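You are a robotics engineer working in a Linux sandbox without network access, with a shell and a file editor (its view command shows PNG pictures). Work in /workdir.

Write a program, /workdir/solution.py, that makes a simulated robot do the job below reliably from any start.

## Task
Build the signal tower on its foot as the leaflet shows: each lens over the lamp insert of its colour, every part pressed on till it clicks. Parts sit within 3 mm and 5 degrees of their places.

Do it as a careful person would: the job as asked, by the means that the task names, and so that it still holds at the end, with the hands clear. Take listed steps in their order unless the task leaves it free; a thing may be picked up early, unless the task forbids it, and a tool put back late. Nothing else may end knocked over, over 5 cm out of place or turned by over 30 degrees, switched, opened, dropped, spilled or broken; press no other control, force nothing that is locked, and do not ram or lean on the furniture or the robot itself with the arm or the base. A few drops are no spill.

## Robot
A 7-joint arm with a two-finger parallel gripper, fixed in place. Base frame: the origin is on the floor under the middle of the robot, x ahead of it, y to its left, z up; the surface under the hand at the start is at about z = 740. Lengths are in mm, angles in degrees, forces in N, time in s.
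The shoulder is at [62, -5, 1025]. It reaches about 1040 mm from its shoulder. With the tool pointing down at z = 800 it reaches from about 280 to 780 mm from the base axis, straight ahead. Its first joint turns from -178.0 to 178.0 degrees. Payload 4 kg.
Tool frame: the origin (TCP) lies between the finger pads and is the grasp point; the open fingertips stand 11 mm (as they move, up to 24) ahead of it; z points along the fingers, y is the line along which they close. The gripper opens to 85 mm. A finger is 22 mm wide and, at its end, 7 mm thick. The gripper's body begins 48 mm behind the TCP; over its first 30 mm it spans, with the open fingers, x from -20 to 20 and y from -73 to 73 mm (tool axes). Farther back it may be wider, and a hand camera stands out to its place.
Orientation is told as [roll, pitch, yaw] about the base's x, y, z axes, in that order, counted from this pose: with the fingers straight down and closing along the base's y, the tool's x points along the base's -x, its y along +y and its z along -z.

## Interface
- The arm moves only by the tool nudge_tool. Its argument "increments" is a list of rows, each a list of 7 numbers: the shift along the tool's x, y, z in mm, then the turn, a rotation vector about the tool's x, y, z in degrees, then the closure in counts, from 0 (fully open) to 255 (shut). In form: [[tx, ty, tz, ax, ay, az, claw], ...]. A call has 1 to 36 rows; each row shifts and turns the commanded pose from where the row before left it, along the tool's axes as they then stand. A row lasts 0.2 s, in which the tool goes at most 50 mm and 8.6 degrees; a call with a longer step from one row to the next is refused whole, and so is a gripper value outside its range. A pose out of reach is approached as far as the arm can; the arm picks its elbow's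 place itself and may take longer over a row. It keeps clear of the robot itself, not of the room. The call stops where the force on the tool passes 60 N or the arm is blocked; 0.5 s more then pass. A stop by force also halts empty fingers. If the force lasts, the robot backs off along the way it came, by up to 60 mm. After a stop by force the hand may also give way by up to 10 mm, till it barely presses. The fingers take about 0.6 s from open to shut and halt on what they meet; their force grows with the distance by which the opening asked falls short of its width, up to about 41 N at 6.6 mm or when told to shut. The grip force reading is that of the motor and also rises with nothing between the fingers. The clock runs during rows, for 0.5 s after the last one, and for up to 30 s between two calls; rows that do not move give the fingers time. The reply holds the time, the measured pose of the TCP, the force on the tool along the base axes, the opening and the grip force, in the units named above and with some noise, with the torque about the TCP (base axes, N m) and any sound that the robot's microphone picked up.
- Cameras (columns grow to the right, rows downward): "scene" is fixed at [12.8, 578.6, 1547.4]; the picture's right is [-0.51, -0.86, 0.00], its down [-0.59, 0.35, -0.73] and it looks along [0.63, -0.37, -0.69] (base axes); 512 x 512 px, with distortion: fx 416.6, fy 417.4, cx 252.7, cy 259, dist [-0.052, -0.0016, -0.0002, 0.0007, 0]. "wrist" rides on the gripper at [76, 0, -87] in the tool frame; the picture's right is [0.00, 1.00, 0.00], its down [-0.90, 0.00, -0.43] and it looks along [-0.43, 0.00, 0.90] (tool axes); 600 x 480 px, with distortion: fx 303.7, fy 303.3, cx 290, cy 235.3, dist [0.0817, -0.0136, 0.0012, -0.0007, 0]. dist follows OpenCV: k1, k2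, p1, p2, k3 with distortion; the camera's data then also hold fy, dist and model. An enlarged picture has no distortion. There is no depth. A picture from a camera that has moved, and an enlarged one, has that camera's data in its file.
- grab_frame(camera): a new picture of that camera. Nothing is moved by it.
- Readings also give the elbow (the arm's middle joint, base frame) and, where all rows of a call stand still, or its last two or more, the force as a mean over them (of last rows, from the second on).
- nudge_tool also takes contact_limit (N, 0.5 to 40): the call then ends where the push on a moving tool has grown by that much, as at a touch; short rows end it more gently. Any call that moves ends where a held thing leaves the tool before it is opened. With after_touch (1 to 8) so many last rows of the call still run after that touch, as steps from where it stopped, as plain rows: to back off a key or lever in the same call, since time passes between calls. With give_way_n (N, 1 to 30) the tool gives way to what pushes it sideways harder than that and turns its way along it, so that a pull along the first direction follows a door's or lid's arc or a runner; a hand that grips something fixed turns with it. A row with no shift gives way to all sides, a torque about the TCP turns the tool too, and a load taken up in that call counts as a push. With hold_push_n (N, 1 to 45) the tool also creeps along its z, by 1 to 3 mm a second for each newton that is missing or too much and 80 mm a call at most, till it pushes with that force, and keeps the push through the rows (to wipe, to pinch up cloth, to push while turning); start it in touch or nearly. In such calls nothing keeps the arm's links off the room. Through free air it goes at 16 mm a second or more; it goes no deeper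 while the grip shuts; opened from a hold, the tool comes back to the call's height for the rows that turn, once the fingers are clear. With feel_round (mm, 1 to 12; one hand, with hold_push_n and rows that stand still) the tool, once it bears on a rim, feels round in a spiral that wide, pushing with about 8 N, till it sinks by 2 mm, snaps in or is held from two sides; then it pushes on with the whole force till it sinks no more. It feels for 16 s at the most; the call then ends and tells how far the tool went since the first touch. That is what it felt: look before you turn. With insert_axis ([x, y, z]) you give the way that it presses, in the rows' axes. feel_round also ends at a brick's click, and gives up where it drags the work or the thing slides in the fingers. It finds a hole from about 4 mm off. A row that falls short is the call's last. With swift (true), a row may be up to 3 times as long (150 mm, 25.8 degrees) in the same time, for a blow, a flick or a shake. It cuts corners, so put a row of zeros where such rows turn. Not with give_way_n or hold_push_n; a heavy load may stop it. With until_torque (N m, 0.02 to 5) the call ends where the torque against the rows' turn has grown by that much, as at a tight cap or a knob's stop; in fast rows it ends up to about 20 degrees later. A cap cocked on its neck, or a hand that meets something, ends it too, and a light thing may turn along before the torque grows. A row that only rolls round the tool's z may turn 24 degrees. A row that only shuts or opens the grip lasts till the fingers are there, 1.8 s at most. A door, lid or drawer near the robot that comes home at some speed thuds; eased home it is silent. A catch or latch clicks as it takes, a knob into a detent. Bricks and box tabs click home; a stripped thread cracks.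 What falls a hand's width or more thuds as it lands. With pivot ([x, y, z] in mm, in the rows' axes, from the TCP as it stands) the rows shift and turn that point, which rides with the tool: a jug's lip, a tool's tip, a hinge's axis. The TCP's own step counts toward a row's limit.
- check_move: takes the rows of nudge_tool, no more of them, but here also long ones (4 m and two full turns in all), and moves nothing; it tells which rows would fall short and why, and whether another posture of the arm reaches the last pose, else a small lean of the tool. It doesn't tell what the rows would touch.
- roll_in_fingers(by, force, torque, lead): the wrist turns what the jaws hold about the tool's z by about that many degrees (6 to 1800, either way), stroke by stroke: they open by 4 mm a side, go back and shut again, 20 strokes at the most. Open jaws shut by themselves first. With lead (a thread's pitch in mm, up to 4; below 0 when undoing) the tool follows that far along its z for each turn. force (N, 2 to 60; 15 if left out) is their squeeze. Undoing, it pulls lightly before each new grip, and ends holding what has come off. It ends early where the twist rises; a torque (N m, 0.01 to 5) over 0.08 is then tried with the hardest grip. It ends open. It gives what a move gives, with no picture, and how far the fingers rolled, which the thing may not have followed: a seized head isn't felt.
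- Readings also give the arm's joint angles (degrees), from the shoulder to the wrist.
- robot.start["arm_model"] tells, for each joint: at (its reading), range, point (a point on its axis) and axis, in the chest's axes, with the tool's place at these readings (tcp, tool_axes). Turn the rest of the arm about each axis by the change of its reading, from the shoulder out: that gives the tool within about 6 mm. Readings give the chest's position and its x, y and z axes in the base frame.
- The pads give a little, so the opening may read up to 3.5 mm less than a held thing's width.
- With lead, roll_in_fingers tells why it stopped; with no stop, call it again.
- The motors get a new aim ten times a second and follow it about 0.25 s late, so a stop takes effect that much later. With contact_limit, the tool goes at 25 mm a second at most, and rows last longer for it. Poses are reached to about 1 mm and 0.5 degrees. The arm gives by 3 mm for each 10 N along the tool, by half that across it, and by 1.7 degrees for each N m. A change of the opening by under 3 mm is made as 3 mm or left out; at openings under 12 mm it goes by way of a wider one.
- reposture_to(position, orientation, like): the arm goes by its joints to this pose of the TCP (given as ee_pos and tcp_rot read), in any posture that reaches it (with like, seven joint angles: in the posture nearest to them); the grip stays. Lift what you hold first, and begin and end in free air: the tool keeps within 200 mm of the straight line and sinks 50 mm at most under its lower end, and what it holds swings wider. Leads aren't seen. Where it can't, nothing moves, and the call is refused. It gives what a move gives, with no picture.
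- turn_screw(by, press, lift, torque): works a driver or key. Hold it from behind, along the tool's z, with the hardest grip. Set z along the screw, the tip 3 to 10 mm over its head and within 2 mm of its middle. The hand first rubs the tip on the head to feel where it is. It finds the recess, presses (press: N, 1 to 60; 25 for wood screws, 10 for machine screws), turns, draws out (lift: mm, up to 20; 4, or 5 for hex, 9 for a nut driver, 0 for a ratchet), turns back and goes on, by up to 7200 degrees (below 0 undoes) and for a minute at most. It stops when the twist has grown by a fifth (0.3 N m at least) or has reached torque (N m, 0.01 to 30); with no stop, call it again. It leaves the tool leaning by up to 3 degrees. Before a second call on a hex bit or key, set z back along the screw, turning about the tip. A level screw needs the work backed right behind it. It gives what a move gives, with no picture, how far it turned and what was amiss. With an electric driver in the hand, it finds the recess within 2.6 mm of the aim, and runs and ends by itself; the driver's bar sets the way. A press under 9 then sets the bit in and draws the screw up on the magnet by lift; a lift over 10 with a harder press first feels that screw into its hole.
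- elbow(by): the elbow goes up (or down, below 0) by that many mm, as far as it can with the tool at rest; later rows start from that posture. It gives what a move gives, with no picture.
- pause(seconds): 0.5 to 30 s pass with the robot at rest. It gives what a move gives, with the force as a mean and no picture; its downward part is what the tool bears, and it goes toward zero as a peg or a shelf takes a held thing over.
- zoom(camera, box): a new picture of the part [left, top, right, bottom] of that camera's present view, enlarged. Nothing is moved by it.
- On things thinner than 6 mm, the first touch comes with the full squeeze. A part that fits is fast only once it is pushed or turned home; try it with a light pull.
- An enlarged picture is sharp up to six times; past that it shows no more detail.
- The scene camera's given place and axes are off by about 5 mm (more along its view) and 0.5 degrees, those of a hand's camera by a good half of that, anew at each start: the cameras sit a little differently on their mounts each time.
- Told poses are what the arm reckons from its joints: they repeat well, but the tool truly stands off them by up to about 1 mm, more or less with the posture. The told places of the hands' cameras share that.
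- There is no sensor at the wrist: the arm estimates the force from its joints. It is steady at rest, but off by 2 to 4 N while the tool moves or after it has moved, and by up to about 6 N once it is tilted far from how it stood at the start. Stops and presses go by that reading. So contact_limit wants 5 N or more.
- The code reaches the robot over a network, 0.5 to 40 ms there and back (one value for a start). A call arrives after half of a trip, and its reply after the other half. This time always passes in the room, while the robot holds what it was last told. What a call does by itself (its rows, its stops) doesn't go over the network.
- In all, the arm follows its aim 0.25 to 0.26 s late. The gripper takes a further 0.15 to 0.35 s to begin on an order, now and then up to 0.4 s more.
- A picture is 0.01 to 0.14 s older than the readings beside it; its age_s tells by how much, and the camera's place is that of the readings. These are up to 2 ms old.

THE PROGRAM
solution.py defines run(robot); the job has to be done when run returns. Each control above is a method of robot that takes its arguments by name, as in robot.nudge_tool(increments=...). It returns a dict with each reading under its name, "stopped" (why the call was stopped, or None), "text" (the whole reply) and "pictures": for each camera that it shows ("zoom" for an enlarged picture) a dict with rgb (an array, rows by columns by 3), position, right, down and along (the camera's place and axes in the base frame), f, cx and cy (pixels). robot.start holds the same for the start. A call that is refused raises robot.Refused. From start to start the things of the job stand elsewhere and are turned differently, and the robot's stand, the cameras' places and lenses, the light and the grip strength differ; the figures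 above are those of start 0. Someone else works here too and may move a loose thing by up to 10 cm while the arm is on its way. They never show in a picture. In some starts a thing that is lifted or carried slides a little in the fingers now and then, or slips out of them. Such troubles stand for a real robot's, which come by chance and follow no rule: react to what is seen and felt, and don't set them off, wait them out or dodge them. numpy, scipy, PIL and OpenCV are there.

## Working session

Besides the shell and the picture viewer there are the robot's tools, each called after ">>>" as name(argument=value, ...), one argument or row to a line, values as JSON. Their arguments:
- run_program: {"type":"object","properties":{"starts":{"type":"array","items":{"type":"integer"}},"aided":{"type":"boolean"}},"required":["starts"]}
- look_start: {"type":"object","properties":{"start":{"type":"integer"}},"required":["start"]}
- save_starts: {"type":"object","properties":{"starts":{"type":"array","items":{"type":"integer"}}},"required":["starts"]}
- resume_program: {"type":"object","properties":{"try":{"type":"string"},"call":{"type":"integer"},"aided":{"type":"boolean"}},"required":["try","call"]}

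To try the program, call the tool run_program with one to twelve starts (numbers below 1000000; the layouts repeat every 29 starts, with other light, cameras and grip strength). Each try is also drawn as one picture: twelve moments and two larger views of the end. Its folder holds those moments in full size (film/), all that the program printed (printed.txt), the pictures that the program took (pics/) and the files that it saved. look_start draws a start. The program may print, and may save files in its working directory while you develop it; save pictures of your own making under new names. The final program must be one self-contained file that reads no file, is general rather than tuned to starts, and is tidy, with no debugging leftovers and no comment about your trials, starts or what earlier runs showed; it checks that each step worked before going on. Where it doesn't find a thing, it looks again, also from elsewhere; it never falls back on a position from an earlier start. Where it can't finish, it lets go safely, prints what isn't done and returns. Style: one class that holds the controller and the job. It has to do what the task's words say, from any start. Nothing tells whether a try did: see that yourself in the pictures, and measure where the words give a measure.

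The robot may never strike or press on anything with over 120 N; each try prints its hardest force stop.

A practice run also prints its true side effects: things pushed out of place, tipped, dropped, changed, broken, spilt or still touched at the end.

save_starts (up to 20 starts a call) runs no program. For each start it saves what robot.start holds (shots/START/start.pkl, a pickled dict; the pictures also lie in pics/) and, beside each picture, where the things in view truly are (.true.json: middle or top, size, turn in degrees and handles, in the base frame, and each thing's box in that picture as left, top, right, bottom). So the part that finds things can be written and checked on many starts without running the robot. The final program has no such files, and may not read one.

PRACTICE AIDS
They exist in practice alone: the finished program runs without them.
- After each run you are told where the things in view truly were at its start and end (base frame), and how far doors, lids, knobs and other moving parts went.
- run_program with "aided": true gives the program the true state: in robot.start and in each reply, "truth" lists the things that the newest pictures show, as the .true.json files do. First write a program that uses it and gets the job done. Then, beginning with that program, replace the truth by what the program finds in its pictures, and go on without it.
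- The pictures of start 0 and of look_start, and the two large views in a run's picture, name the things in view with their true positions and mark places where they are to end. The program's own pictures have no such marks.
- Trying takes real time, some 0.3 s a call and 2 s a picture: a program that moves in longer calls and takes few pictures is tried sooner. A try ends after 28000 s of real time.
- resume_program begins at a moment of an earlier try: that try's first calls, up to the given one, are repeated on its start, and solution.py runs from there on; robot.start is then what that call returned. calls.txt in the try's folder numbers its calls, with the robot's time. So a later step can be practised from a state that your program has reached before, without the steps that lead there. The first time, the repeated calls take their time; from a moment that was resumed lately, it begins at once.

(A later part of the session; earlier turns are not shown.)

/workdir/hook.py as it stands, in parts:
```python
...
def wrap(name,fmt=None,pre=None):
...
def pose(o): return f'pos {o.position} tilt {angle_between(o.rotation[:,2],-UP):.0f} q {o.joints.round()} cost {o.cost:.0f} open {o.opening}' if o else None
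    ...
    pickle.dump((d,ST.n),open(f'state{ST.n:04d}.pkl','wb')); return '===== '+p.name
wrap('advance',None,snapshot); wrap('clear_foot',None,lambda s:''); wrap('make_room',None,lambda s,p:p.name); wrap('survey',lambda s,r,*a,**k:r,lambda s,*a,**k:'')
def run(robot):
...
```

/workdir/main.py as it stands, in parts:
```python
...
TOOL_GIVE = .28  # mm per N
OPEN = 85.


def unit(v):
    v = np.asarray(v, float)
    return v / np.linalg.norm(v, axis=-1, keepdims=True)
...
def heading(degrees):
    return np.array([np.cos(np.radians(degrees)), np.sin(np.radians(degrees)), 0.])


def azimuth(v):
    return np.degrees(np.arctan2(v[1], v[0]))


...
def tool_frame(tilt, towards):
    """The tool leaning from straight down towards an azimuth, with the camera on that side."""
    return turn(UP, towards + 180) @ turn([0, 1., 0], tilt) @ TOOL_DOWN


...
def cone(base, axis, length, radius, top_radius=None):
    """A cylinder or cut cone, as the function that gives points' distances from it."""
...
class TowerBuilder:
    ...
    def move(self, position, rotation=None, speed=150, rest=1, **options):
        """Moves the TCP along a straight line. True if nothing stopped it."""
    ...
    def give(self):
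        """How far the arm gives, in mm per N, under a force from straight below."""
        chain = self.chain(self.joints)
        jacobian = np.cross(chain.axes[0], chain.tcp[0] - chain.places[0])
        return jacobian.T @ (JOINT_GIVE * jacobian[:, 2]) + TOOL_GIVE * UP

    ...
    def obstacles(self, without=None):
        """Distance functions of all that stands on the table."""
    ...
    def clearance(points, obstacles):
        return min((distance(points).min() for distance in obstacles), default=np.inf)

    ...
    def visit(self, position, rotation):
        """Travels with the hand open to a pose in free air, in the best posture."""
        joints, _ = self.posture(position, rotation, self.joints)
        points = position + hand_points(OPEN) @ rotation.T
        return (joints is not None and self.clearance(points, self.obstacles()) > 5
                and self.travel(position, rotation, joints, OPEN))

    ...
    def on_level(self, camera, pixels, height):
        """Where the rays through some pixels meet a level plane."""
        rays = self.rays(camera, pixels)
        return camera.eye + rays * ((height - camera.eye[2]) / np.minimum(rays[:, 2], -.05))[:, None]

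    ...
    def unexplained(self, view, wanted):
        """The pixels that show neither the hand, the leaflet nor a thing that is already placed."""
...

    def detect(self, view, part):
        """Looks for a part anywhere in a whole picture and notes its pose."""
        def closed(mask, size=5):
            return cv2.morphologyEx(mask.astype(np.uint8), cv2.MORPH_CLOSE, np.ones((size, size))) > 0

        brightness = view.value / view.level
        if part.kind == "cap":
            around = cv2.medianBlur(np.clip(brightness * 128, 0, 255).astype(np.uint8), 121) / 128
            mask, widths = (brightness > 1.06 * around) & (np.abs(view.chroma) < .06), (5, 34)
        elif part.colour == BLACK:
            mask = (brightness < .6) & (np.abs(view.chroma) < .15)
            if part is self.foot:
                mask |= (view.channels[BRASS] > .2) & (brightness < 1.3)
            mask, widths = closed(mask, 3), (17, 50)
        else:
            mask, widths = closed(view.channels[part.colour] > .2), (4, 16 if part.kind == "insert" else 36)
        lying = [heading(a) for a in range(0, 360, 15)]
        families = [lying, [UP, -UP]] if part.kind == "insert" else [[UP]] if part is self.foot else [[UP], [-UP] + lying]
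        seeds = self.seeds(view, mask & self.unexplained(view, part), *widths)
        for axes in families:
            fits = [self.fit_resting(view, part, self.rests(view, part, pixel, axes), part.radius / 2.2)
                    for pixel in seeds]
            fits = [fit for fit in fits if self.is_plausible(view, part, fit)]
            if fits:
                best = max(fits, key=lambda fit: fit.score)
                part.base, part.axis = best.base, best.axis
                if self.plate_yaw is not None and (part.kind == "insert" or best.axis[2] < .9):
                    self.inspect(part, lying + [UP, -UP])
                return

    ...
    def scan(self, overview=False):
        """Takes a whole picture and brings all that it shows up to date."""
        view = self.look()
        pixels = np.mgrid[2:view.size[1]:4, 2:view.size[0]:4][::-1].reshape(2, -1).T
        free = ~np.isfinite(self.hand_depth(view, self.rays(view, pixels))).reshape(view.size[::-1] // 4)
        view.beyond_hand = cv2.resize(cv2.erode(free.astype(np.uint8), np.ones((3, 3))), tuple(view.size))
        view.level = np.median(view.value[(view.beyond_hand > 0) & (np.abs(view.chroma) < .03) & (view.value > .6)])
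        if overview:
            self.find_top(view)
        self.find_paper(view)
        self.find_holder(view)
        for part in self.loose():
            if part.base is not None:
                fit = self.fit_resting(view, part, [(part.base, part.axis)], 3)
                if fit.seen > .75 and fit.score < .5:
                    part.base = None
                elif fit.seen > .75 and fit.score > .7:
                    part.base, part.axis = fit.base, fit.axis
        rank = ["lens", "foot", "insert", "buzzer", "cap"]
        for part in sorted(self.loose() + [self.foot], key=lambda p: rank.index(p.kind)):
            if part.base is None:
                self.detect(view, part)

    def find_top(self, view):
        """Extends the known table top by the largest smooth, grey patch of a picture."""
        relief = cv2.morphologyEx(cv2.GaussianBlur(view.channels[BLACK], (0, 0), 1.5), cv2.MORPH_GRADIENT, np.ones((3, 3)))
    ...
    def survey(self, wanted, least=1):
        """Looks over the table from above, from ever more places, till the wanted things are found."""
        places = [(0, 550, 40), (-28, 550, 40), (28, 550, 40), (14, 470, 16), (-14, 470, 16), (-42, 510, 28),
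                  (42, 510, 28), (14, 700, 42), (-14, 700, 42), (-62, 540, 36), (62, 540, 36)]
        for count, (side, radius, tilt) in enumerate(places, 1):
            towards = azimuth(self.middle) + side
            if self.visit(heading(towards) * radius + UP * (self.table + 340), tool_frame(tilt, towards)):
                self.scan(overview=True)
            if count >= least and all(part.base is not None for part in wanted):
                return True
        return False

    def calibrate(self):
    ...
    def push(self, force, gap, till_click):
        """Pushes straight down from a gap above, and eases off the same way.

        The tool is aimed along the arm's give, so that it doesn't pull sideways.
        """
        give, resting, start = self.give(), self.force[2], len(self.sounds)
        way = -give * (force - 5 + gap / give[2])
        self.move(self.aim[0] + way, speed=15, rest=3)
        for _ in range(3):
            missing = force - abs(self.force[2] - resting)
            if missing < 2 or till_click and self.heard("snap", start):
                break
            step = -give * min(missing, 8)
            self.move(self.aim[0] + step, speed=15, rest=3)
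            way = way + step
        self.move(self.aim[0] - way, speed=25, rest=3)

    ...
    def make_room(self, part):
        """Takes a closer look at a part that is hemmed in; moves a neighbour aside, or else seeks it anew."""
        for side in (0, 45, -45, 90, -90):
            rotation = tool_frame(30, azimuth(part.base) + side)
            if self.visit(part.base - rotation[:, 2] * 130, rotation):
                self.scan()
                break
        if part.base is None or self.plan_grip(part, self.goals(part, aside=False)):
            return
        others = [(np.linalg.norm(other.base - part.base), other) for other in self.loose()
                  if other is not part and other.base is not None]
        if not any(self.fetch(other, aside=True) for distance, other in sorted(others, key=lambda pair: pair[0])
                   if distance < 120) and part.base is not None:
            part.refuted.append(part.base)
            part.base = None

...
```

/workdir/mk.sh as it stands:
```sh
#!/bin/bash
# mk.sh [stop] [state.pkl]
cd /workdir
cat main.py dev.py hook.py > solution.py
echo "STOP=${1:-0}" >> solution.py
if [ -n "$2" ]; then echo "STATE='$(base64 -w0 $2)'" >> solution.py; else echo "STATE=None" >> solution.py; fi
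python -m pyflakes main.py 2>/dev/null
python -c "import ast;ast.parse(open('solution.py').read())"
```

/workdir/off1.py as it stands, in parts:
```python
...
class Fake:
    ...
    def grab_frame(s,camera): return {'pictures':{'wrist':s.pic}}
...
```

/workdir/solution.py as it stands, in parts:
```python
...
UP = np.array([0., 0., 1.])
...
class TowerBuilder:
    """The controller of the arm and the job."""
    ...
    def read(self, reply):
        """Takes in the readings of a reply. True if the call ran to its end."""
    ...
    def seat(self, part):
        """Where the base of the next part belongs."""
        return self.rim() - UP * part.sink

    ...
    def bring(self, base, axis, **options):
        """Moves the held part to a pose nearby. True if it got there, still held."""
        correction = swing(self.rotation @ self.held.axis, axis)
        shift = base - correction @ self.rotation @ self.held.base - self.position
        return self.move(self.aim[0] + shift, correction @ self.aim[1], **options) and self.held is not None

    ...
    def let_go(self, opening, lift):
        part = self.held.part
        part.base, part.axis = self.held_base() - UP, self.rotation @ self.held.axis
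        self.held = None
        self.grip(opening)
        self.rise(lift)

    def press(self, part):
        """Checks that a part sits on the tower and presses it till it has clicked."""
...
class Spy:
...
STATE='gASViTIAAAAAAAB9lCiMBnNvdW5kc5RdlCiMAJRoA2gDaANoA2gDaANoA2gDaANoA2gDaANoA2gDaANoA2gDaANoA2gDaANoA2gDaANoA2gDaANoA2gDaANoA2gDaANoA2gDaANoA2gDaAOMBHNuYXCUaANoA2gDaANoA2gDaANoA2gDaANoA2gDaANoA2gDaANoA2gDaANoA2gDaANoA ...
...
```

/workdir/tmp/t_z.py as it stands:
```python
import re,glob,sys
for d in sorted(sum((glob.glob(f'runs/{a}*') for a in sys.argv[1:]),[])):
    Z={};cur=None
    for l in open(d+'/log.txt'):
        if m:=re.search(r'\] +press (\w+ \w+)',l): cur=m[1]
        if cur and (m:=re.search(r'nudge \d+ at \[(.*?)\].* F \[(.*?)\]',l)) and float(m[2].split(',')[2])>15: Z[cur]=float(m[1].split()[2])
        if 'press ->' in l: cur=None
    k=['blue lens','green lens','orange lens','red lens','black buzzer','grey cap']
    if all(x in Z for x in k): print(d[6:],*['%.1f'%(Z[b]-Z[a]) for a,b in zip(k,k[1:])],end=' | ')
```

>>> resume_program(
  try="027_start28",
  call=370,
  aided=true,
)

```text
start 28: the program ran to its end; ended at 580 s after 16 calls; force stops 0; side effects: none; picture: runs/036_start28/film.png
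truly, at the start (base frame, mm): blue lamp insert middle [221.0, -430.0, 750.0], turned -132.0 degrees; blue tower lens middle [550.0, -701.0, 765.0], turned 76.0 degrees; green lamp insert middle [154.0, -595.0, 750.0], turned 98.0 degrees; green tower lens middle [303.0, -735.0, 765.0], turned -41.0 degrees; orange lamp insert middle [151.0, -483.0, 750.0], turned -159.0 degrees; orange tower lens middle [511.0, -539.0, 765.0], turned 103.0 degrees; red lamp insert middle [232.0, -683.0, 750.0], turned 90.0 degrees; red tower lens middle [404.0, -730.0, 765.0], turned 147.0 degrees; black tower buzzer middle [306.0, -509.0, 758.0], turned 21.0 degrees; grey tower cap middle [21.0, -434.0, 749.0], turned 49.0 degrees; insert holder middle [10.0, -560.0, 748.0], turned 180.0 degrees
truly, at the end (base frame, mm): blue tower lens middle [250.0, -590.0, 811.0], turned 132.0 degrees; green tower lens middle [250.0, -590.0, 854.0], turned -39.0 degrees; orange tower lens middle [250.0, -590.0, 898.0], turned 94.0 degrees; red tower lens middle [250.0, -590.0, 941.0], turned 133.0 degrees; black tower buzzer middle [250.0, -590.0, 977.0], turned 6.0 degrees; grey tower cap middle [250.0, -590.0, 999.0], turned 65.0 degrees; insert holder middle [10.0, -560.0, 748.0], turned 180.0 degrees
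[('black', [250.0, -590.0, 977.0], [959.0, 996.0], 0), ('grey ', [250.0, -590.0, 1000.0], [990.0, 1009.0], 0)]
[ 250.1 -595.9 1036.8]
[ 250.2 -596.1 1034.2] [ 0.2  0.9 -1.1] 
[ 250.2 -596.2 1034.1] [-0.1  1.3  2. ] 
[ 250.2 -596.3 1034.1] [-0.8  1.2  3.5] 
[ 250.2 -596.2 1034. ] [-0.1  1.   8. ] 
[ 250.2 -595.8 1034. ] [0.7 1.8 8.9] 
[ 250.2 -596.  1033. ] [ 2.5  2.  10. ] snap
[ 250.1 -596.1 1033. ] [ 2.   3.2 12.1] 
[ 250.1 -596.2 1033. ] [ 1.9  3.4 13. ] 
[ 249.9 -596.6 1032.8] [ 0.9  4.7 14.3] 
[ 249.9 -596.5 1032.8] [ 0.5  2.  17.8] 
[ 249.9 -596.1 1032.8] [ 0.9  1.8 19. ] 
[ 249.9 -596.2 1032.8] [ 1.3  2.4 18.9] 
[('black', [250.0, -590.0, 977.0], [959.0, 996.0], 0), ('grey ', [250.0, -590.0, 999.0], [989.0, 1008.0], 0)]
```

```bash
cd /workdir && grep -c "HEARD snap" runs/027_start26/log.txt runs/027_start25/log.txt runs/026_start16/log.txt; grep HEARD runs/027_start26/log.txt | cut -c1-140; cat runs/035_start26/calls.txt | tail -14; ls runs/035_start26
```

```text
runs/027_start26/log.txt:10
runs/027_start25/log.txt:10
runs/026_start16/log.txt:10
[72 145]      .nudge 10 at [ 634.5 -208.8  843.4] err [ 3.9 -1.7 14.7] F [-2.41, -1.22, 19.01] w 0.0 HEARD snap 
[104 183]      .nudge 10 at [ 635.  -208.7  861.6] err [ 4.  -1.5 15. ] F [-4.59, -1.28, 20.52] w 24.3 HEARD snap 
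[137 229]      .nudge 10 at [ 634.9 -208.6  886.6] err [ 3.5 -1.2 15. ] F [-3.32, -1.16, 19.96] w 0.0 HEARD snap 
[170 269]      .nudge 10 at [ 634.1 -208.2  904.8] err [ 2.4 -0.7 15.3] F [-4.73, 0.09, 21.48] w 24.3 HEARD snap 
[203 322]      .nudge 10 at [ 634.9 -208.9  929.8] err [ 2.7 -1.2 15.3] F [-4.19, -0.36, 19.21] w 0.0 HEARD snap 
[235 362]      .nudge 10 at [ 635.  -208.5  947.6] err [ 2.4 -0.7 15.1] F [-2.86, -0.7, 21.07] w 24.7 HEARD snap 
[269 412]      .nudge 10 at [ 635.5 -203.9  973. ] err [ 2.4 -0.3 15.4] F [-2.81, -0.1, 19.33] w 0.0 HEARD snap 
[303 458]      .nudge 10 at [ 635.4 -208.   991.2] err [ 2.   0.1 15.8] F [-3.06, 0.36, 20.77] w 22.0 HEARD snap 
[336 500]      .nudge 10 at [ 634.9 -209.2 1021.4] err [ 0.9 -0.9 16.1] F [-3.2, -1.19, 21.32] w 0.0 HEARD snap 
[370 543]      .nudge 10 at [ 635.8 -209.2 1034.6] err [ 1.6 -0.8 17.3] F [-3.18, -0.19, 20.69] w 0.0 HEARD snap 
364 534.3 s nudge_tool
365 535.7 s nudge_tool
366 537.4 s reposture_to
367 537.5 s zoom
368 539.0 s nudge_tool
369 539.9 s nudge_tool
370 542.4 s nudge_tool
371 544.0 s nudge_tool
372 546.3 s nudge_tool
373 547.4 s nudge_tool
374 549.2 s nudge_tool
375 559.6 s reposture_to
376 561.0 s nudge_tool
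377 561.0 s zoom
calls.txt
film
film.png
log.txt
pics
printed.txt
solution.py
```

View /workdir/runs/035_start26/pics/419_zoom.png

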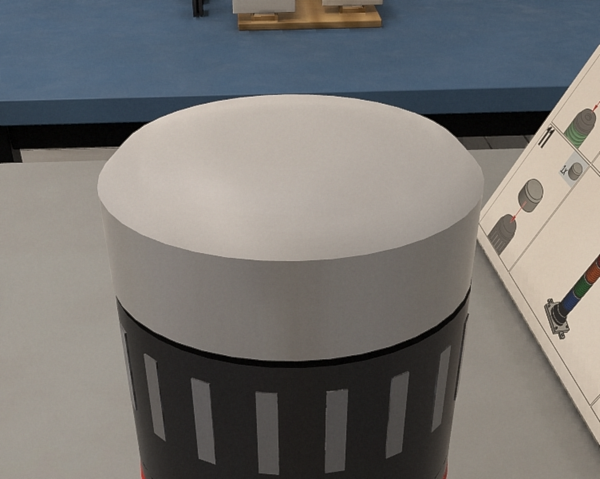

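```bash
cd /workdir && sed -n 366,372p runs/036_start28/calls.txt; sed -n 366,372p runs/027_start28/calls.txt; cat > tmp/probe5.py <<'EOF'

def show(r): print([(t['name'][:5],t['centre'],t['foot_top_z'],t['tilt']) for t in r.get('truth') or [] if 'cap' in t['name']])
def run(robot):
    spy=Spy(robot); b=TowerBuilder.__new__(TowerBuilder); d,ST.n=pickle.loads(base64.b64decode(STATE)); vars(b).update(d); b.robot=spy; b.paper=[]; ST.b=b
    b.aim=None; b.claw=255; b.read(robot.start); part=b.parts[9]; part.taken=len(b.sounds)
    b.held=Record(part=part,base=np.array([-.1,1.4,23.2]),axis=b.rotation.T@UP,width=54,score=.83)
    base=b.seat(part)+[-.3,-.3,0]
    b.bring(base+UP*2.2,UP,speed=12,contact_limit=8); print(b.position,b.force,b.sounds[-1]); show(robot.grab_frame(camera='scene'))
    b.let_go(64,66); print(b.sounds[-3:]); show(robot.grab_frame(camera='scene'))
    print(b.press(part)); show(robot.grab_frame(camera='scene'))
EOF
./mk.sh 0 $(ls runs/027_start26/state* | tail -1) && cat tmp/probe5.py >> solution.py
```

```text
366 553.0 s nudge_tool
367 554.8 s reposture_to
368 554.8 s zoom
369 556.7 s nudge_tool
370 558.5 s nudge_tool
371 558.5 s grab_frame
372 560.3 s nudge_tool
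366 548.3 s nudge_tool
367 550.1 s reposture_to
368 550.1 s zoom
369 551.8 s nudge_tool
370 553.6 s nudge_tool
371 556.1 s nudge_tool
372 557.8 s nudge_tool
```

>>> resume_program(
  try="027_start26",
  call=362,
  aided=true,
)

```text
start 26: the program ran to its end; ended at 549 s after 15 calls; force stops 0; side effects: none; picture: runs/037_start26/film.png
truly, at the start (base frame, mm): blue lamp insert middle [415.0, -221.0, 750.0], turned -41.0 degrees; blue tower lens middle [644.0, -359.0, 765.0], turned -116.0 degrees; green lamp insert middle [438.0, -536.0, 750.0], turned -27.0 degrees; green tower lens middle [725.0, 86.0, 765.0], turned -169.0 degrees; orange lamp insert middle [477.0, -415.0, 750.0], turned 2.0 degrees; orange tower lens middle [819.0, -64.0, 765.0], turned 131.0 degrees; red lamp insert middle [598.0, -450.0, 750.0], turned -26.0 degrees; red tower lens middle [682.0, -67.0, 765.0], turned -123.0 degrees; black tower buzzer middle [551.0, -123.0, 758.0], turned 165.0 degrees; grey tower cap middle [349.0, -540.0, 749.0], turned -146.0 degrees; insert holder middle [438.0, -353.0, 748.0], turned -135.0 degrees
truly, at the end (base frame, mm): blue tower lens middle [629.0, -205.0, 811.0], turned -101.0 degrees; green tower lens middle [629.0, -205.0, 854.0], turned 177.0 degrees; orange tower lens middle [629.0, -205.0, 897.0], turned 118.0 degrees; red tower lens middle [629.0, -205.0, 941.0], turned -152.0 degrees; black tower buzzer middle [629.0, -205.0, 977.0], turned 134.0 degrees; grey tower cap middle [629.0, -205.0, 998.0], turned -100.0 degrees; insert holder middle [438.0, -353.0, 748.0], turned -135.0 degrees
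[ 629.8 -205.9 1014.4] [ 0.6 -1.   3.2] 
[('grey ', [628.0, -205.0, 1000.0], [990.0, 1009.0], 0)]
['', '', '']
[('grey ', [629.0, -205.0, 1000.0], [990.0, 1009.0], 0)]
True
[('grey ', [629.0, -205.0, 998.0], [989.0, 1008.0], 0)]
```

```bash
cd /workdir && cat runs/037_start26/log.txt | cut -c1-170
```

```text
[342 533]   .nudge 1 at [ 629.4 -205.6 1013.1] err [-0.3 -0.1 -1.1] F [-1.63, -1.26, 2.89] w 63.8  
[343 534] press grey cap
[344 536]    .repost [-20.  36.   0.  54.   0.  80.  -0.] dq 1.0 err [-0.3 -0.6  0.1]  
[346 538]    .nudge 1 at [ 635.4 -209.3 1063. ] err [-0.3 -0.4 -0.2] F [-2.56, -1.28, 1.07] w 0.0  
[347 540]  push 27 0 give [0.06, -0.02, 0.77] F0 [-2.6 -2.2  2.5] tilt 10
[348 542]     .nudge 10 at [ 635.6 -209.1 1033.3] err [ 1.3 -0.7 16. ] F [-3.78, -3.16, 20.48] w 0.0 HEARD snap 
[349 544]     .nudge 6 at [ 636.  -208.9 1033.3] err [0.8 0.1 6.1] F [-4.22, -2.71, 27.27] w 0.0  
[350 546]     .nudge 4 at [ 635.7 -208.8 1033.2] err [-0.2  0.1  1.6] F [-3.23, -2.65, 29.42] w 0.0  
[351 548]     .nudge 9 at [ 637.  -209.2 1037.4] err [ -0.7   0.3 -24. ] F [-4.51, -0.94, -1.05] w 0.0  
[352 549] press -> True sc 0.75/1.00 [-0.6 -0.2  2. ] tilt 1.3 
```

```bash
cd /workdir && python - <<'EOF'
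s=open('main.py').read()
def rep(a,b):
    global s
    assert s.count(a)==1,(s.count(a),a)
    s=s.replace(a,b)
rep('''        """Pushes straight down from a gap above, and eases off the same way.
''','''        """Touches gently from a gap above, pushes straight down, and eases off the same way.
''')
rep('''        way = -give * (force - 5 + gap / give[2])
        self.move(self.aim[0] + way, speed=15, rest=3)
''','''        touch, way = -give * (gap + 2) / give[2], -give * (force - 5 + gap / give[2])
        self.move(self.aim[0] + touch, speed=5, rest=0)
        self.move(self.aim[0] + way - touch, speed=15, rest=3)
''')
rep('''    def detect(self, view, part):
        """Looks for a part anywhere in a whole picture and notes its pose."""
        def closed(mask, size=5):''','''    def candidates(self, view, part):
        """The pixels of a whole picture at which a part may be, by its colour and size."""
        def closed(mask, size=5):''')
rep('''        lying = [heading(a) for a in range(0, 360, 15)]
        families = [lying, [UP, -UP]] if part.kind == "insert" else [[UP]] if part is self.foot else [[UP], [-UP] + lying]
        seeds = self.seeds(view, mask & self.unexplained(view, part), *widths)
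        for axes in families:
''','''        return self.seeds(view, mask & self.unexplained(view, part), *widths)

    def detect(self, view, part):
        """Looks for a part anywhere in a whole picture and notes its pose."""
        lying = [heading(a) for a in range(0, 360, 15)]
        families = {"insert": [lying, [UP, -UP]], "foot": [[UP]]}.get(part.kind, [[UP], [-UP] + lying])
        seeds = self.candidates(view, part)
        for axes in families:
''')
rep('''            if part.base is None:
                self.detect(view, part)

''','''            if part.base is None:
                self.detect(view, part)
        return view

''')
rep('''        places = [(0, 550, 40), (-28, 550, 40), (28, 550, 40), (14, 470, 16), (-14, 470, 16), (-42, 510, 28),
                  (42, 510, 28), (14, 700, 42), (-14, 700, 42), (-62, 540, 36), (62, 540, 36)]
        for count, (side, radius, tilt) in enumerate(places, 1):
            towards = azimuth(self.middle) + side
            if self.visit(heading(towards) * radius + UP * (self.table + 340), tool_frame(tilt, towards)):
                self.scan(overview=True)
            if count >= least and all(part.base is not None for part in wanted):
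                return True
        return False
''','''        def missing():
            return [part for part in wanted if part.base is None]

        leads, followed = [], []
        for count, (side, radius, tilt) in enumerate(VIEWPOINTS, 1):
            towards = azimuth(self.middle) + side
            if self.visit(heading(towards) * radius + UP * (self.table + 340), tool_frame(tilt, towards)):
                view = self.scan(overview=True)
                leads += [self.on_level(view, pixel[None], self.table + 20)[0]
                          for part in missing() + [self.foot] for pixel in self.candidates(view, part)]
            while leads and missing() and count >= 5 and self.plate_yaw is not None:
                lead = leads.pop()
                if self.clearance(lead[None], self.obstacles() + followed) > 10:
                    followed.append(cone(lead - UP, UP, 2, 30))
                    self.look_closer(lead, (-10, 55))
            if count >= least and not missing():
                return True
        return False

    def look_closer(self, place, tilts):
        """Scans a place from nearby, with the first tilt of the tool and from the first side that allow it."""
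        for tilt, side in product(tilts, (0, 45, -45, 90, -90)):
            rotation = tool_frame(tilt, azimuth(place) + side)
            if self.visit(place - rotation[:, 2] * 130, rotation):
                self.scan()
                return
''')
rep('''        """Looks over the table from above, from ever more places, till the wanted things are found."""
''','''        """Looks over the table from ever more places, till the wanted things are found.

        From straight above a lens shows only its black top, so blobs that nothing
        accounts for are looked at from nearby and at a slant.
        """
''')
rep('''        for side in (0, 45, -45, 90, -90):
            rotation = tool_frame(30, azimuth(part.base) + side)
            if self.visit(part.base - rotation[:, 2] * 130, rotation):
                self.scan()
                break
        if part.base is None or self.plan_grip''','''        self.look_closer(part.base, [30])
        if part.base is None or self.plan_grip''')
rep('''OPEN = 85.
''','''OPEN = 85.
# Poses for looking over the table: azimuth from the middle of the scene, radius, tilt.
VIEWPOINTS = [(0, 550, 40), (-28, 550, 40), (28, 550, 40), (14, 470, 16), (-14, 470, 16), (-42, 510, 28),
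              (42, 510, 28), (14, 700, 42), (-14, 700, 42), (-62, 540, 36), (62, 540, 36)]
''')
open('main.py','w').write(s)
h=open('hook.py').read()
h=h.replace("wrap('make_room',None,lambda s,p:p.name);","wrap('make_room',None,lambda s,p:p.name); wrap('look_closer',None,lambda s,p,t:f'{p}');")
open('hook.py','w').write(h)
EOF
./mk.sh; cat summ.sh
```

```text
#!/bin/bash
for d in "$@"; do echo "## $d"; grep -h "calibrate\|REFUSED\|FAILED\|LOST\|pop\|thud\|-> False\|-> None\|tower False\|Traceback\|Error\|60 N\|make_room" $d/log.txt | sed 's/np.float64//g;s/array//g' | cut -c1-${W:-150} | head -${N:-14}; done
```

>>> run_program(
  starts=[20,24,25,26,16,13],
  aided=true,
)

```text
start 20: the program ran to its end; ended at 588 s after 399 calls; force stops 0; side effects: none; picture: runs/038_start20/film.png
truly, at the start (base frame, mm): blue lamp insert middle [699.0, -80.0, 750.0], turned 57.0 degrees; blue tower lens middle [741.0, 433.0, 765.0], turned -71.0 degrees; green lamp insert middle [603.0, -105.0, 750.0], turned -43.0 degrees; green tower lens middle [490.0, 224.0, 765.0], turned -161.0 degrees; orange lamp insert middle [457.0, -171.0, 750.0], turned -23.0 degrees; orange tower lens middle [701.0, 252.0, 765.0], turned 107.0 degrees; red lamp insert middle [724.0, 175.0, 750.0], turned 41.0 degrees; red tower lens middle [353.0, 247.0, 765.0], turned 33.0 degrees; black tower buzzer middle [740.0, 78.0, 758.0], turned -91.0 degrees; grey tower cap middle [475.0, 37.0, 749.0], turned -105.0 degrees
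truly, at the end (base frame, mm): blue tower lens middle [590.0, 150.0, 811.0], turned -60.0 degrees; green tower lens middle [590.0, 150.0, 854.0], turned 158.0 degrees; orange tower lens middle [590.0, 150.0, 898.0], turned 108.0 degrees; red tower lens middle [590.0, 150.0, 941.0], turned 1.0 degrees; black tower buzzer middle [590.0, 150.0, 977.0], turned -76.0 degrees; grey tower cap middle [590.0, 150.0, 1000.0], turned -90.0 degrees; insert holder middle [563.0, -85.0, 748.0], turned -94.0 degrees
The tower is built; every part has clicked home.
time 588.4 calls 394 cpu 68

start 24: the program ran to its end; ended at 635 s after 438 calls; force stops 0; side effects: none; picture: runs/038_start24/film.png
truly, at the start (base frame, mm): blue lamp insert middle [667.0, -292.0, 750.0], turned -170.0 degrees; blue tower lens middle [552.0, 114.0, 765.0], turned 115.0 degrees; green lamp insert middle [385.0, -226.0, 750.0], turned 98.0 degrees; green tower lens middle [426.0, 7.0, 765.0], turned 58.0 degrees; orange lamp insert middle [785.0, -137.0, 750.0], turned 179.0 degrees; orange tower lens middle [742.0, -64.0, 765.0], turned 83.0 degrees; red lamp insert middle [471.0, -247.0, 750.0], turned -102.0 degrees; red tower lens middle [424.0, -92.0, 765.0], turned 15.0 degrees; black tower buzzer middle [541.0, -139.0, 758.0], turned 81.0 degrees; grey tower cap middle [640.0, -162.0, 749.0], turned -128.0 degrees; insert holder middle [560.0, -290.0, 748.0], turned -90.0 degrees
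truly, at the end (base frame, mm): blue tower lens middle [590.0, -50.0, 811.0], turned 101.0 degrees; green tower lens middle [590.0, -50.0, 854.0], turned 57.0 degrees; orange tower lens middle [590.0, -50.0, 897.0], turned 82.0 degrees; red tower lens middle [590.0, -50.0, 941.0], turned 31.0 degrees; black tower buzzer middle [590.0, -50.0, 977.0], turned 126.0 degrees; grey tower cap middle [590.0, -50.0, 999.0], turned -99.0 degrees; insert holder middle [560.0, -290.0, 748.0], turned -90.0 degrees
The tower is built; every part has clicked home.
time 635.3 calls 427 cpu 71

start 25: the program ran to its end; ended at 567 s after 387 calls; force stops 0; side effects: none; picture: runs/038_start25/film.png
truly, at the start (base frame, mm): blue lamp insert middle [580.0, -332.0, 750.0], turned -121.0 degrees; blue tower lens middle [849.0, -39.0, 765.0], turned -163.0 degrees; green lamp insert middle [796.0, -133.0, 750.0], turned 110.0 degrees; green tower lens middle [601.0, -101.0, 765.0], turned -157.0 degrees; orange lamp insert middle [266.0, -352.0, 750.0], turned -46.0 degrees; orange tower lens middle [706.0, -351.0, 765.0], turned -155.0 degrees; red lamp insert middle [635.0, -405.0, 750.0], turned -3.0 degrees; red tower lens middle [643.0, -16.0, 765.0], turned 46.0 degrees; black tower buzzer middle [510.0, -169.0, 758.0], turned -77.0 degrees; grey tower cap middle [545.0, -426.0, 749.0], turned 27.0 degrees
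truly, at the end (base frame, mm): blue tower lens middle [594.0, -240.0, 811.0], turned 150.0 degrees; green tower lens middle [594.0, -240.0, 854.0], turned 174.0 degrees; orange tower lens middle [594.0, -240.0, 897.0], turned 177.0 degrees; red tower lens middle [594.0, -240.0, 941.0], turned 15.0 degrees; black tower buzzer middle [594.0, -240.0, 977.0], turned -122.0 degrees; grey tower cap middle [594.0, -240.0, 998.0], turned 43.0 degrees; insert holder middle [403.0, -389.0, 748.0], turned -135.0 degrees
The tower is built; every part has clicked home.
time 566.5 calls 382 cpu 59

start 26: the program ran to its end; ended at 594 s after 402 calls; force stops 0; side effects: none; picture: runs/038_start26/film.png
truly, at the start (base frame, mm): blue lamp insert middle [415.0, -221.0, 750.0], turned -41.0 degrees; blue tower lens middle [644.0, -359.0, 765.0], turned -116.0 degrees; green lamp insert middle [438.0, -536.0, 750.0], turned -27.0 degrees; green tower lens middle [725.0, 86.0, 765.0], turned -169.0 degrees; orange lamp insert middle [477.0, -415.0, 750.0], turned 2.0 degrees; orange tower lens middle [819.0, -64.0, 765.0], turned 131.0 degrees; red lamp insert middle [598.0, -450.0, 750.0], turned -26.0 degrees; red tower lens middle [682.0, -67.0, 765.0], turned -123.0 degrees; black tower buzzer middle [551.0, -123.0, 758.0], turned 165.0 degrees; grey tower cap middle [349.0, -540.0, 749.0], turned -146.0 degrees; insert holder middle [438.0, -353.0, 748.0], turned -135.0 degrees
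truly, at the end (base frame, mm): blue tower lens middle [629.0, -205.0, 811.0], turned -99.0 degrees; green tower lens middle [629.0, -205.0, 854.0], turned 161.0 degrees; orange tower lens middle [629.0, -205.0, 898.0], turned 120.0 degrees; red tower lens middle [629.0, -205.0, 941.0], turned -151.0 degrees; black tower buzzer middle [629.0, -205.0, 977.0], turned 135.0 degrees; grey tower cap middle [630.0, -205.0, 1000.0], turned -101.0 degrees; insert holder middle [438.0, -353.0, 748.0], turned -135.0 degrees
The tower is built; every part has clicked home.
time 594.0 calls 396 cpu 61

start 16: the program ran to its end; ended at 566 s after 374 calls; force stops 0; side effects: none; picture: runs/038_start16/film.png
truly, at the start (base frame, mm): blue lamp insert middle [497.0, 5.0, 750.0], turned -172.0 degrees; blue tower lens middle [573.0, 441.0, 765.0], turned -52.0 degrees; green lamp insert middle [484.0, 240.0, 750.0], turned 151.0 degrees; green tower lens middle [660.0, 551.0, 765.0], turned 59.0 degrees; orange lamp insert middle [707.0, 206.0, 750.0], turned 168.0 degrees; orange tower lens middle [700.0, 355.0, 765.0], turned 160.0 degrees; red lamp insert middle [655.0, -23.0, 750.0], turned -142.0 degrees; red tower lens middle [484.0, 373.0, 765.0], turned -96.0 degrees; black tower buzzer middle [734.0, -34.0, 758.0], turned -108.0 degrees; grey tower cap middle [689.0, 91.0, 749.0], turned -133.0 degrees
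truly, at the end (base frame, mm): blue tower lens middle [590.0, 250.0, 811.0], turned -69.0 degrees; green tower lens middle [590.0, 250.0, 854.0], turned 44.0 degrees; orange tower lens middle [590.0, 250.0, 897.0], turned 163.0 degrees; red tower lens middle [590.0, 250.0, 941.0], turned -110.0 degrees; black tower buzzer middle [590.0, 250.0, 977.0], turned -78.0 degrees; grey tower cap middle [590.0, 250.0, 1000.0], turned -118.0 degrees; insert holder middle [560.0, 10.0, 748.0], turned -90.0 degrees
The tower is built; every part has clicked home.
time 565.8 calls 374 cpu 57

start 13: the program ran to its end; ended at 654 s after 467 calls; force stops 0; side effects: none; picture: runs/038_start13/film.png
truly, at the start (base frame, mm): blue lamp insert middle [443.0, -234.0, 750.0], turned 45.0 degrees; blue tower lens middle [866.0, -122.0, 765.0], turned 53.0 degrees; green lamp insert middle [344.0, -231.0, 750.0], turned -98.0 degrees; green tower lens middle [724.0, -299.0, 765.0], turned 102.0 degrees; orange lamp insert middle [468.0, -283.0, 750.0], turned -164.0 degrees; orange tower lens middle [730.0, -32.0, 765.0], turned 78.0 degrees; red lamp insert middle [573.0, -104.0, 750.0], turned 50.0 degrees; red tower lens middle [572.0, 80.0, 765.0], turned -35.0 degrees; black tower buzzer middle [402.0, -553.0, 758.0], turned -31.0 degrees; grey tower cap middle [578.0, -353.0, 749.0], turned -39.0 degrees; insert holder middle [458.0, -358.0, 748.0], turned -134.0 degrees
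truly, at the end (base frame, mm): blue tower lens middle [629.0, -205.0, 811.0], turned 52.0 degrees; green tower lens middle [629.0, -205.0, 854.0], turned 115.0 degrees; orange tower lens middle [629.0, -205.0, 898.0], turned 59.0 degrees; red tower lens middle [629.0, -205.0, 941.0], turned -64.0 degrees; black tower buzzer middle [629.0, -205.0, 977.0], turned 14.0 degrees; grey tower cap middle [629.0, -205.0, 999.0], turned -25.0 degrees; insert holder middle [458.0, -358.0, 748.0], turned -134.0 degrees
The tower is built; every part has clicked home.
time 654.3 calls 457 cpu 66
```

```bash
cd /workdir && python tmp/t_z.py 038; echo; for s in 20 26 16 25 24; do echo == $s; grep -A14 "lower.*tower True" runs/038_start$s/log.txt | tail -9 | grep "lower ->\|tower_off\|measure" | tail -2 | cut -c1-140; tail -12 runs/038_start$s/log.txt | grep "push\|nudge\|press" | head -7| cut -c1-140; done; N=30 W=130 ./summ.sh runs/038* | grep -v "REFUSED\|calibrate"
```

```text
38_start13 43.3 43.1 43.1 30.3 12.2 | 38_start16 43.0 43.3 43.3 30.2 13.0 | 38_start20 43.3 43.2 42.9 30.3 13.5 | 38_start24 43.1 43.1 43.2 30.3 12.1 | 38_start25 43.1 43.1 43.0 30.2 12.2 | 38_start26 43.2 43.5 42.9 30.0 13.4 | 
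== 20
[382 570]     .nudge 1 at [ 588.7  149.6 1014.1] err [0.2 0.1 0.2] F [1.38, 0.66, 0.92] w 64.0 HEARD snap 
[383 571]  press grey cap
[386 574]     .nudge 1 at [ 595.2  152.8 1062.8] err [-0.  -0.1 -0.2] F [-0.11, -0.53, 0.79] w 0.0  
[387 576]   push 27 0 give [0.06, 0.02, 0.69] F0 [ 0.7 -0.7  2.3] tilt 10
[388 578]      .nudge 6 at [ 595.3  152.8 1034.7] err [0.6 0.  2.7] F [-0.1, -0.7, 6.3] w 0.0  
[389 580]      .nudge 8 at [ 595.1  152.8 1034.6] err [ 1.   0.4 13.1] F [-1.04, -0.98, 23.36] w 0.0  
[390 582]      .nudge 5 at [ 595.1  152.8 1034.5] err [0.4 0.1 4. ] F [-1.39, -0.95, 28.7] w 0.0  
== 26
[384 574]  press grey cap
[387 578]     .nudge 1 at [ 635.5 -209.  1063.5] err [-0.3  0.  -0.1] F [-1.53, -0.09, 1.69] w 0.0  
[388 580]   push 27 0 give [0.06, -0.02, 0.77] F0 [-3.2 -0.4  3.1] tilt 10
[389 581]      .nudge 6 at [ 636.1 -209.3 1034.8] err [ 0.7 -0.4  2.2] F [-2.5, -1.2, 7.7] w 0.0  
[390 584]      .nudge 8 at [ 636.1 -209.4 1034.7] err [ 1.1 -0.4 14.8] F [-4.01, -1.45, 23.88] w 0.0  
[391 585]      .nudge 5 at [ 635.9 -209.  1034.6] err [0.2 0.3 4.7] F [-3.58, -2.44, 27.64] w 0.0  
[392 586]      .nudge 4 at [ 636.  -209.2 1034.6] err [ 0.2 -0.2  1.9] F [-4.31, -1.33, 29.33] w 0.0  
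== 16
[362 547]     .nudge 1 at [ 590.9  250.6 1013.7] err [-0.1 -0.3 -0.1] F [1.73, 1.43, 2.56] w 64.7 HEARD snap 
[363 548]  press grey cap
[366 552]     .nudge 1 at [ 597.4  251.9 1063.2] err [-0.1 -0.1  0.2] F [0.98, 0.83, 0.13] w 0.0  
[367 553]   push 27 0 give [0.05, 0.03, 0.74] F0 [ 2.8  0.7 -0.5] tilt 10
[368 555]      .nudge 6 at [ 597.4  252.2 1034.6] err [0.3 0.4 2.6] F [1.2, -0.3, 3.8] w 0.0  
[369 557]      .nudge 8 at [ 597.8  252.4 1034.3] err [ 1.5  0.7 14. ] F [0.44, -1.16, 22.28] w 0.0  
[370 559]      .nudge 5 at [ 597.5  252.2 1034.2] err [-0.1 -0.1  3. ] F [1.59, -0.35, 26.03] w 0.0  
== 25
[370 547]     .nudge 1 at [ 593.  -239.1 1014.3] err [0.  0.5 0. ] F [-1.65, -0.84, 1.83] w 64.0  
[371 548]  press grey cap
[374 552]     .nudge 1 at [ 598.9 -242.5 1062.7] err [ 0.  -0.  -0.3] F [0.39, -2.27, 0.49] w 0.0  
[375 554]   push 27 0 give [0.06, -0.02, 0.74] F0 [-1.6  0.4  1.5] tilt 10
[376 556]      .nudge 6 at [ 599.1 -242.7 1034.5] err [ 0.7 -0.4  2.5] F [-2.1, 0.3, 5.4] w 0.0  
[377 558]      .nudge 8 at [ 598.8 -242.5 1033.4] err [ 0.8 -0.2 13.1] F [-1.86, 0.64, 19.91] w 0.0 HEARD snap 
[378 559]      .nudge 5 at [ 599.1 -242.8 1033.4] err [ 0.8 -0.5  5.9] F [-2.13, 1.05, 27.02] w 0.0  
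== 24
[415 617]     .nudge 1 at [ 590.5  -49.5 1013.6] err [-0.1  0.1  0. ] F [-0.31, 0.61, 0.36] w 64.3  
[416 618]  press grey cap
[419 622]     .nudge 1 at [ 596.8  -50.3 1062.5] err [-0.4  0.2 -0.2] F [0.43, 0.9, -0.82] w 0.0  
[420 624]   push 27 0 give [0.07, -0.0, 0.67] F0 [ 1.  -0.1 -0.3] tilt 10
[421 625]      .nudge 6 at [ 597.3  -50.5 1034.2] err [ 0.6 -0.   2.5] F [1.7, -0.3, 4.8] w 0.0  
[422 627]      .nudge 8 at [ 597.6  -50.5 1033.1] err [ 1.6 -0.1 11.7] F [0.18, -0.11, 19.25] w 0.0 HEARD snap 
[423 629]      .nudge 5 at [ 597.8  -50.6 1033.1] err [ 0.7 -0.1  5. ] F [-0.62, 0.1, 26.01] w 0.0  
## runs/038_start13
[187 302]   lower [ 379.2 -264.7  750.5] tower False tilt 20 q [-38.  42.   0.  90.   1.  68.   4.]
[225 355]   lower -> False [ 0.2 -0.7 23.9] cpu1.6
[240 370]   lower -> False [ 0.6 -0.4 23.7] cpu1.6
[256 386]   lower -> False [ 2.3 -1.8 24.1] cpu1.6
## runs/038_start16
## runs/038_start20
[147 258]  pick -> False 
## runs/038_start24
[43 99]  pick -> False 
[201 328]   lower [ 407.3 -219.1  750.3] tower False tilt 10 q [-31.  33.   2. 105.  -0.  51.   5.]
## runs/038_start25
## runs/038_start26
[144 244]  pick -> False 
```

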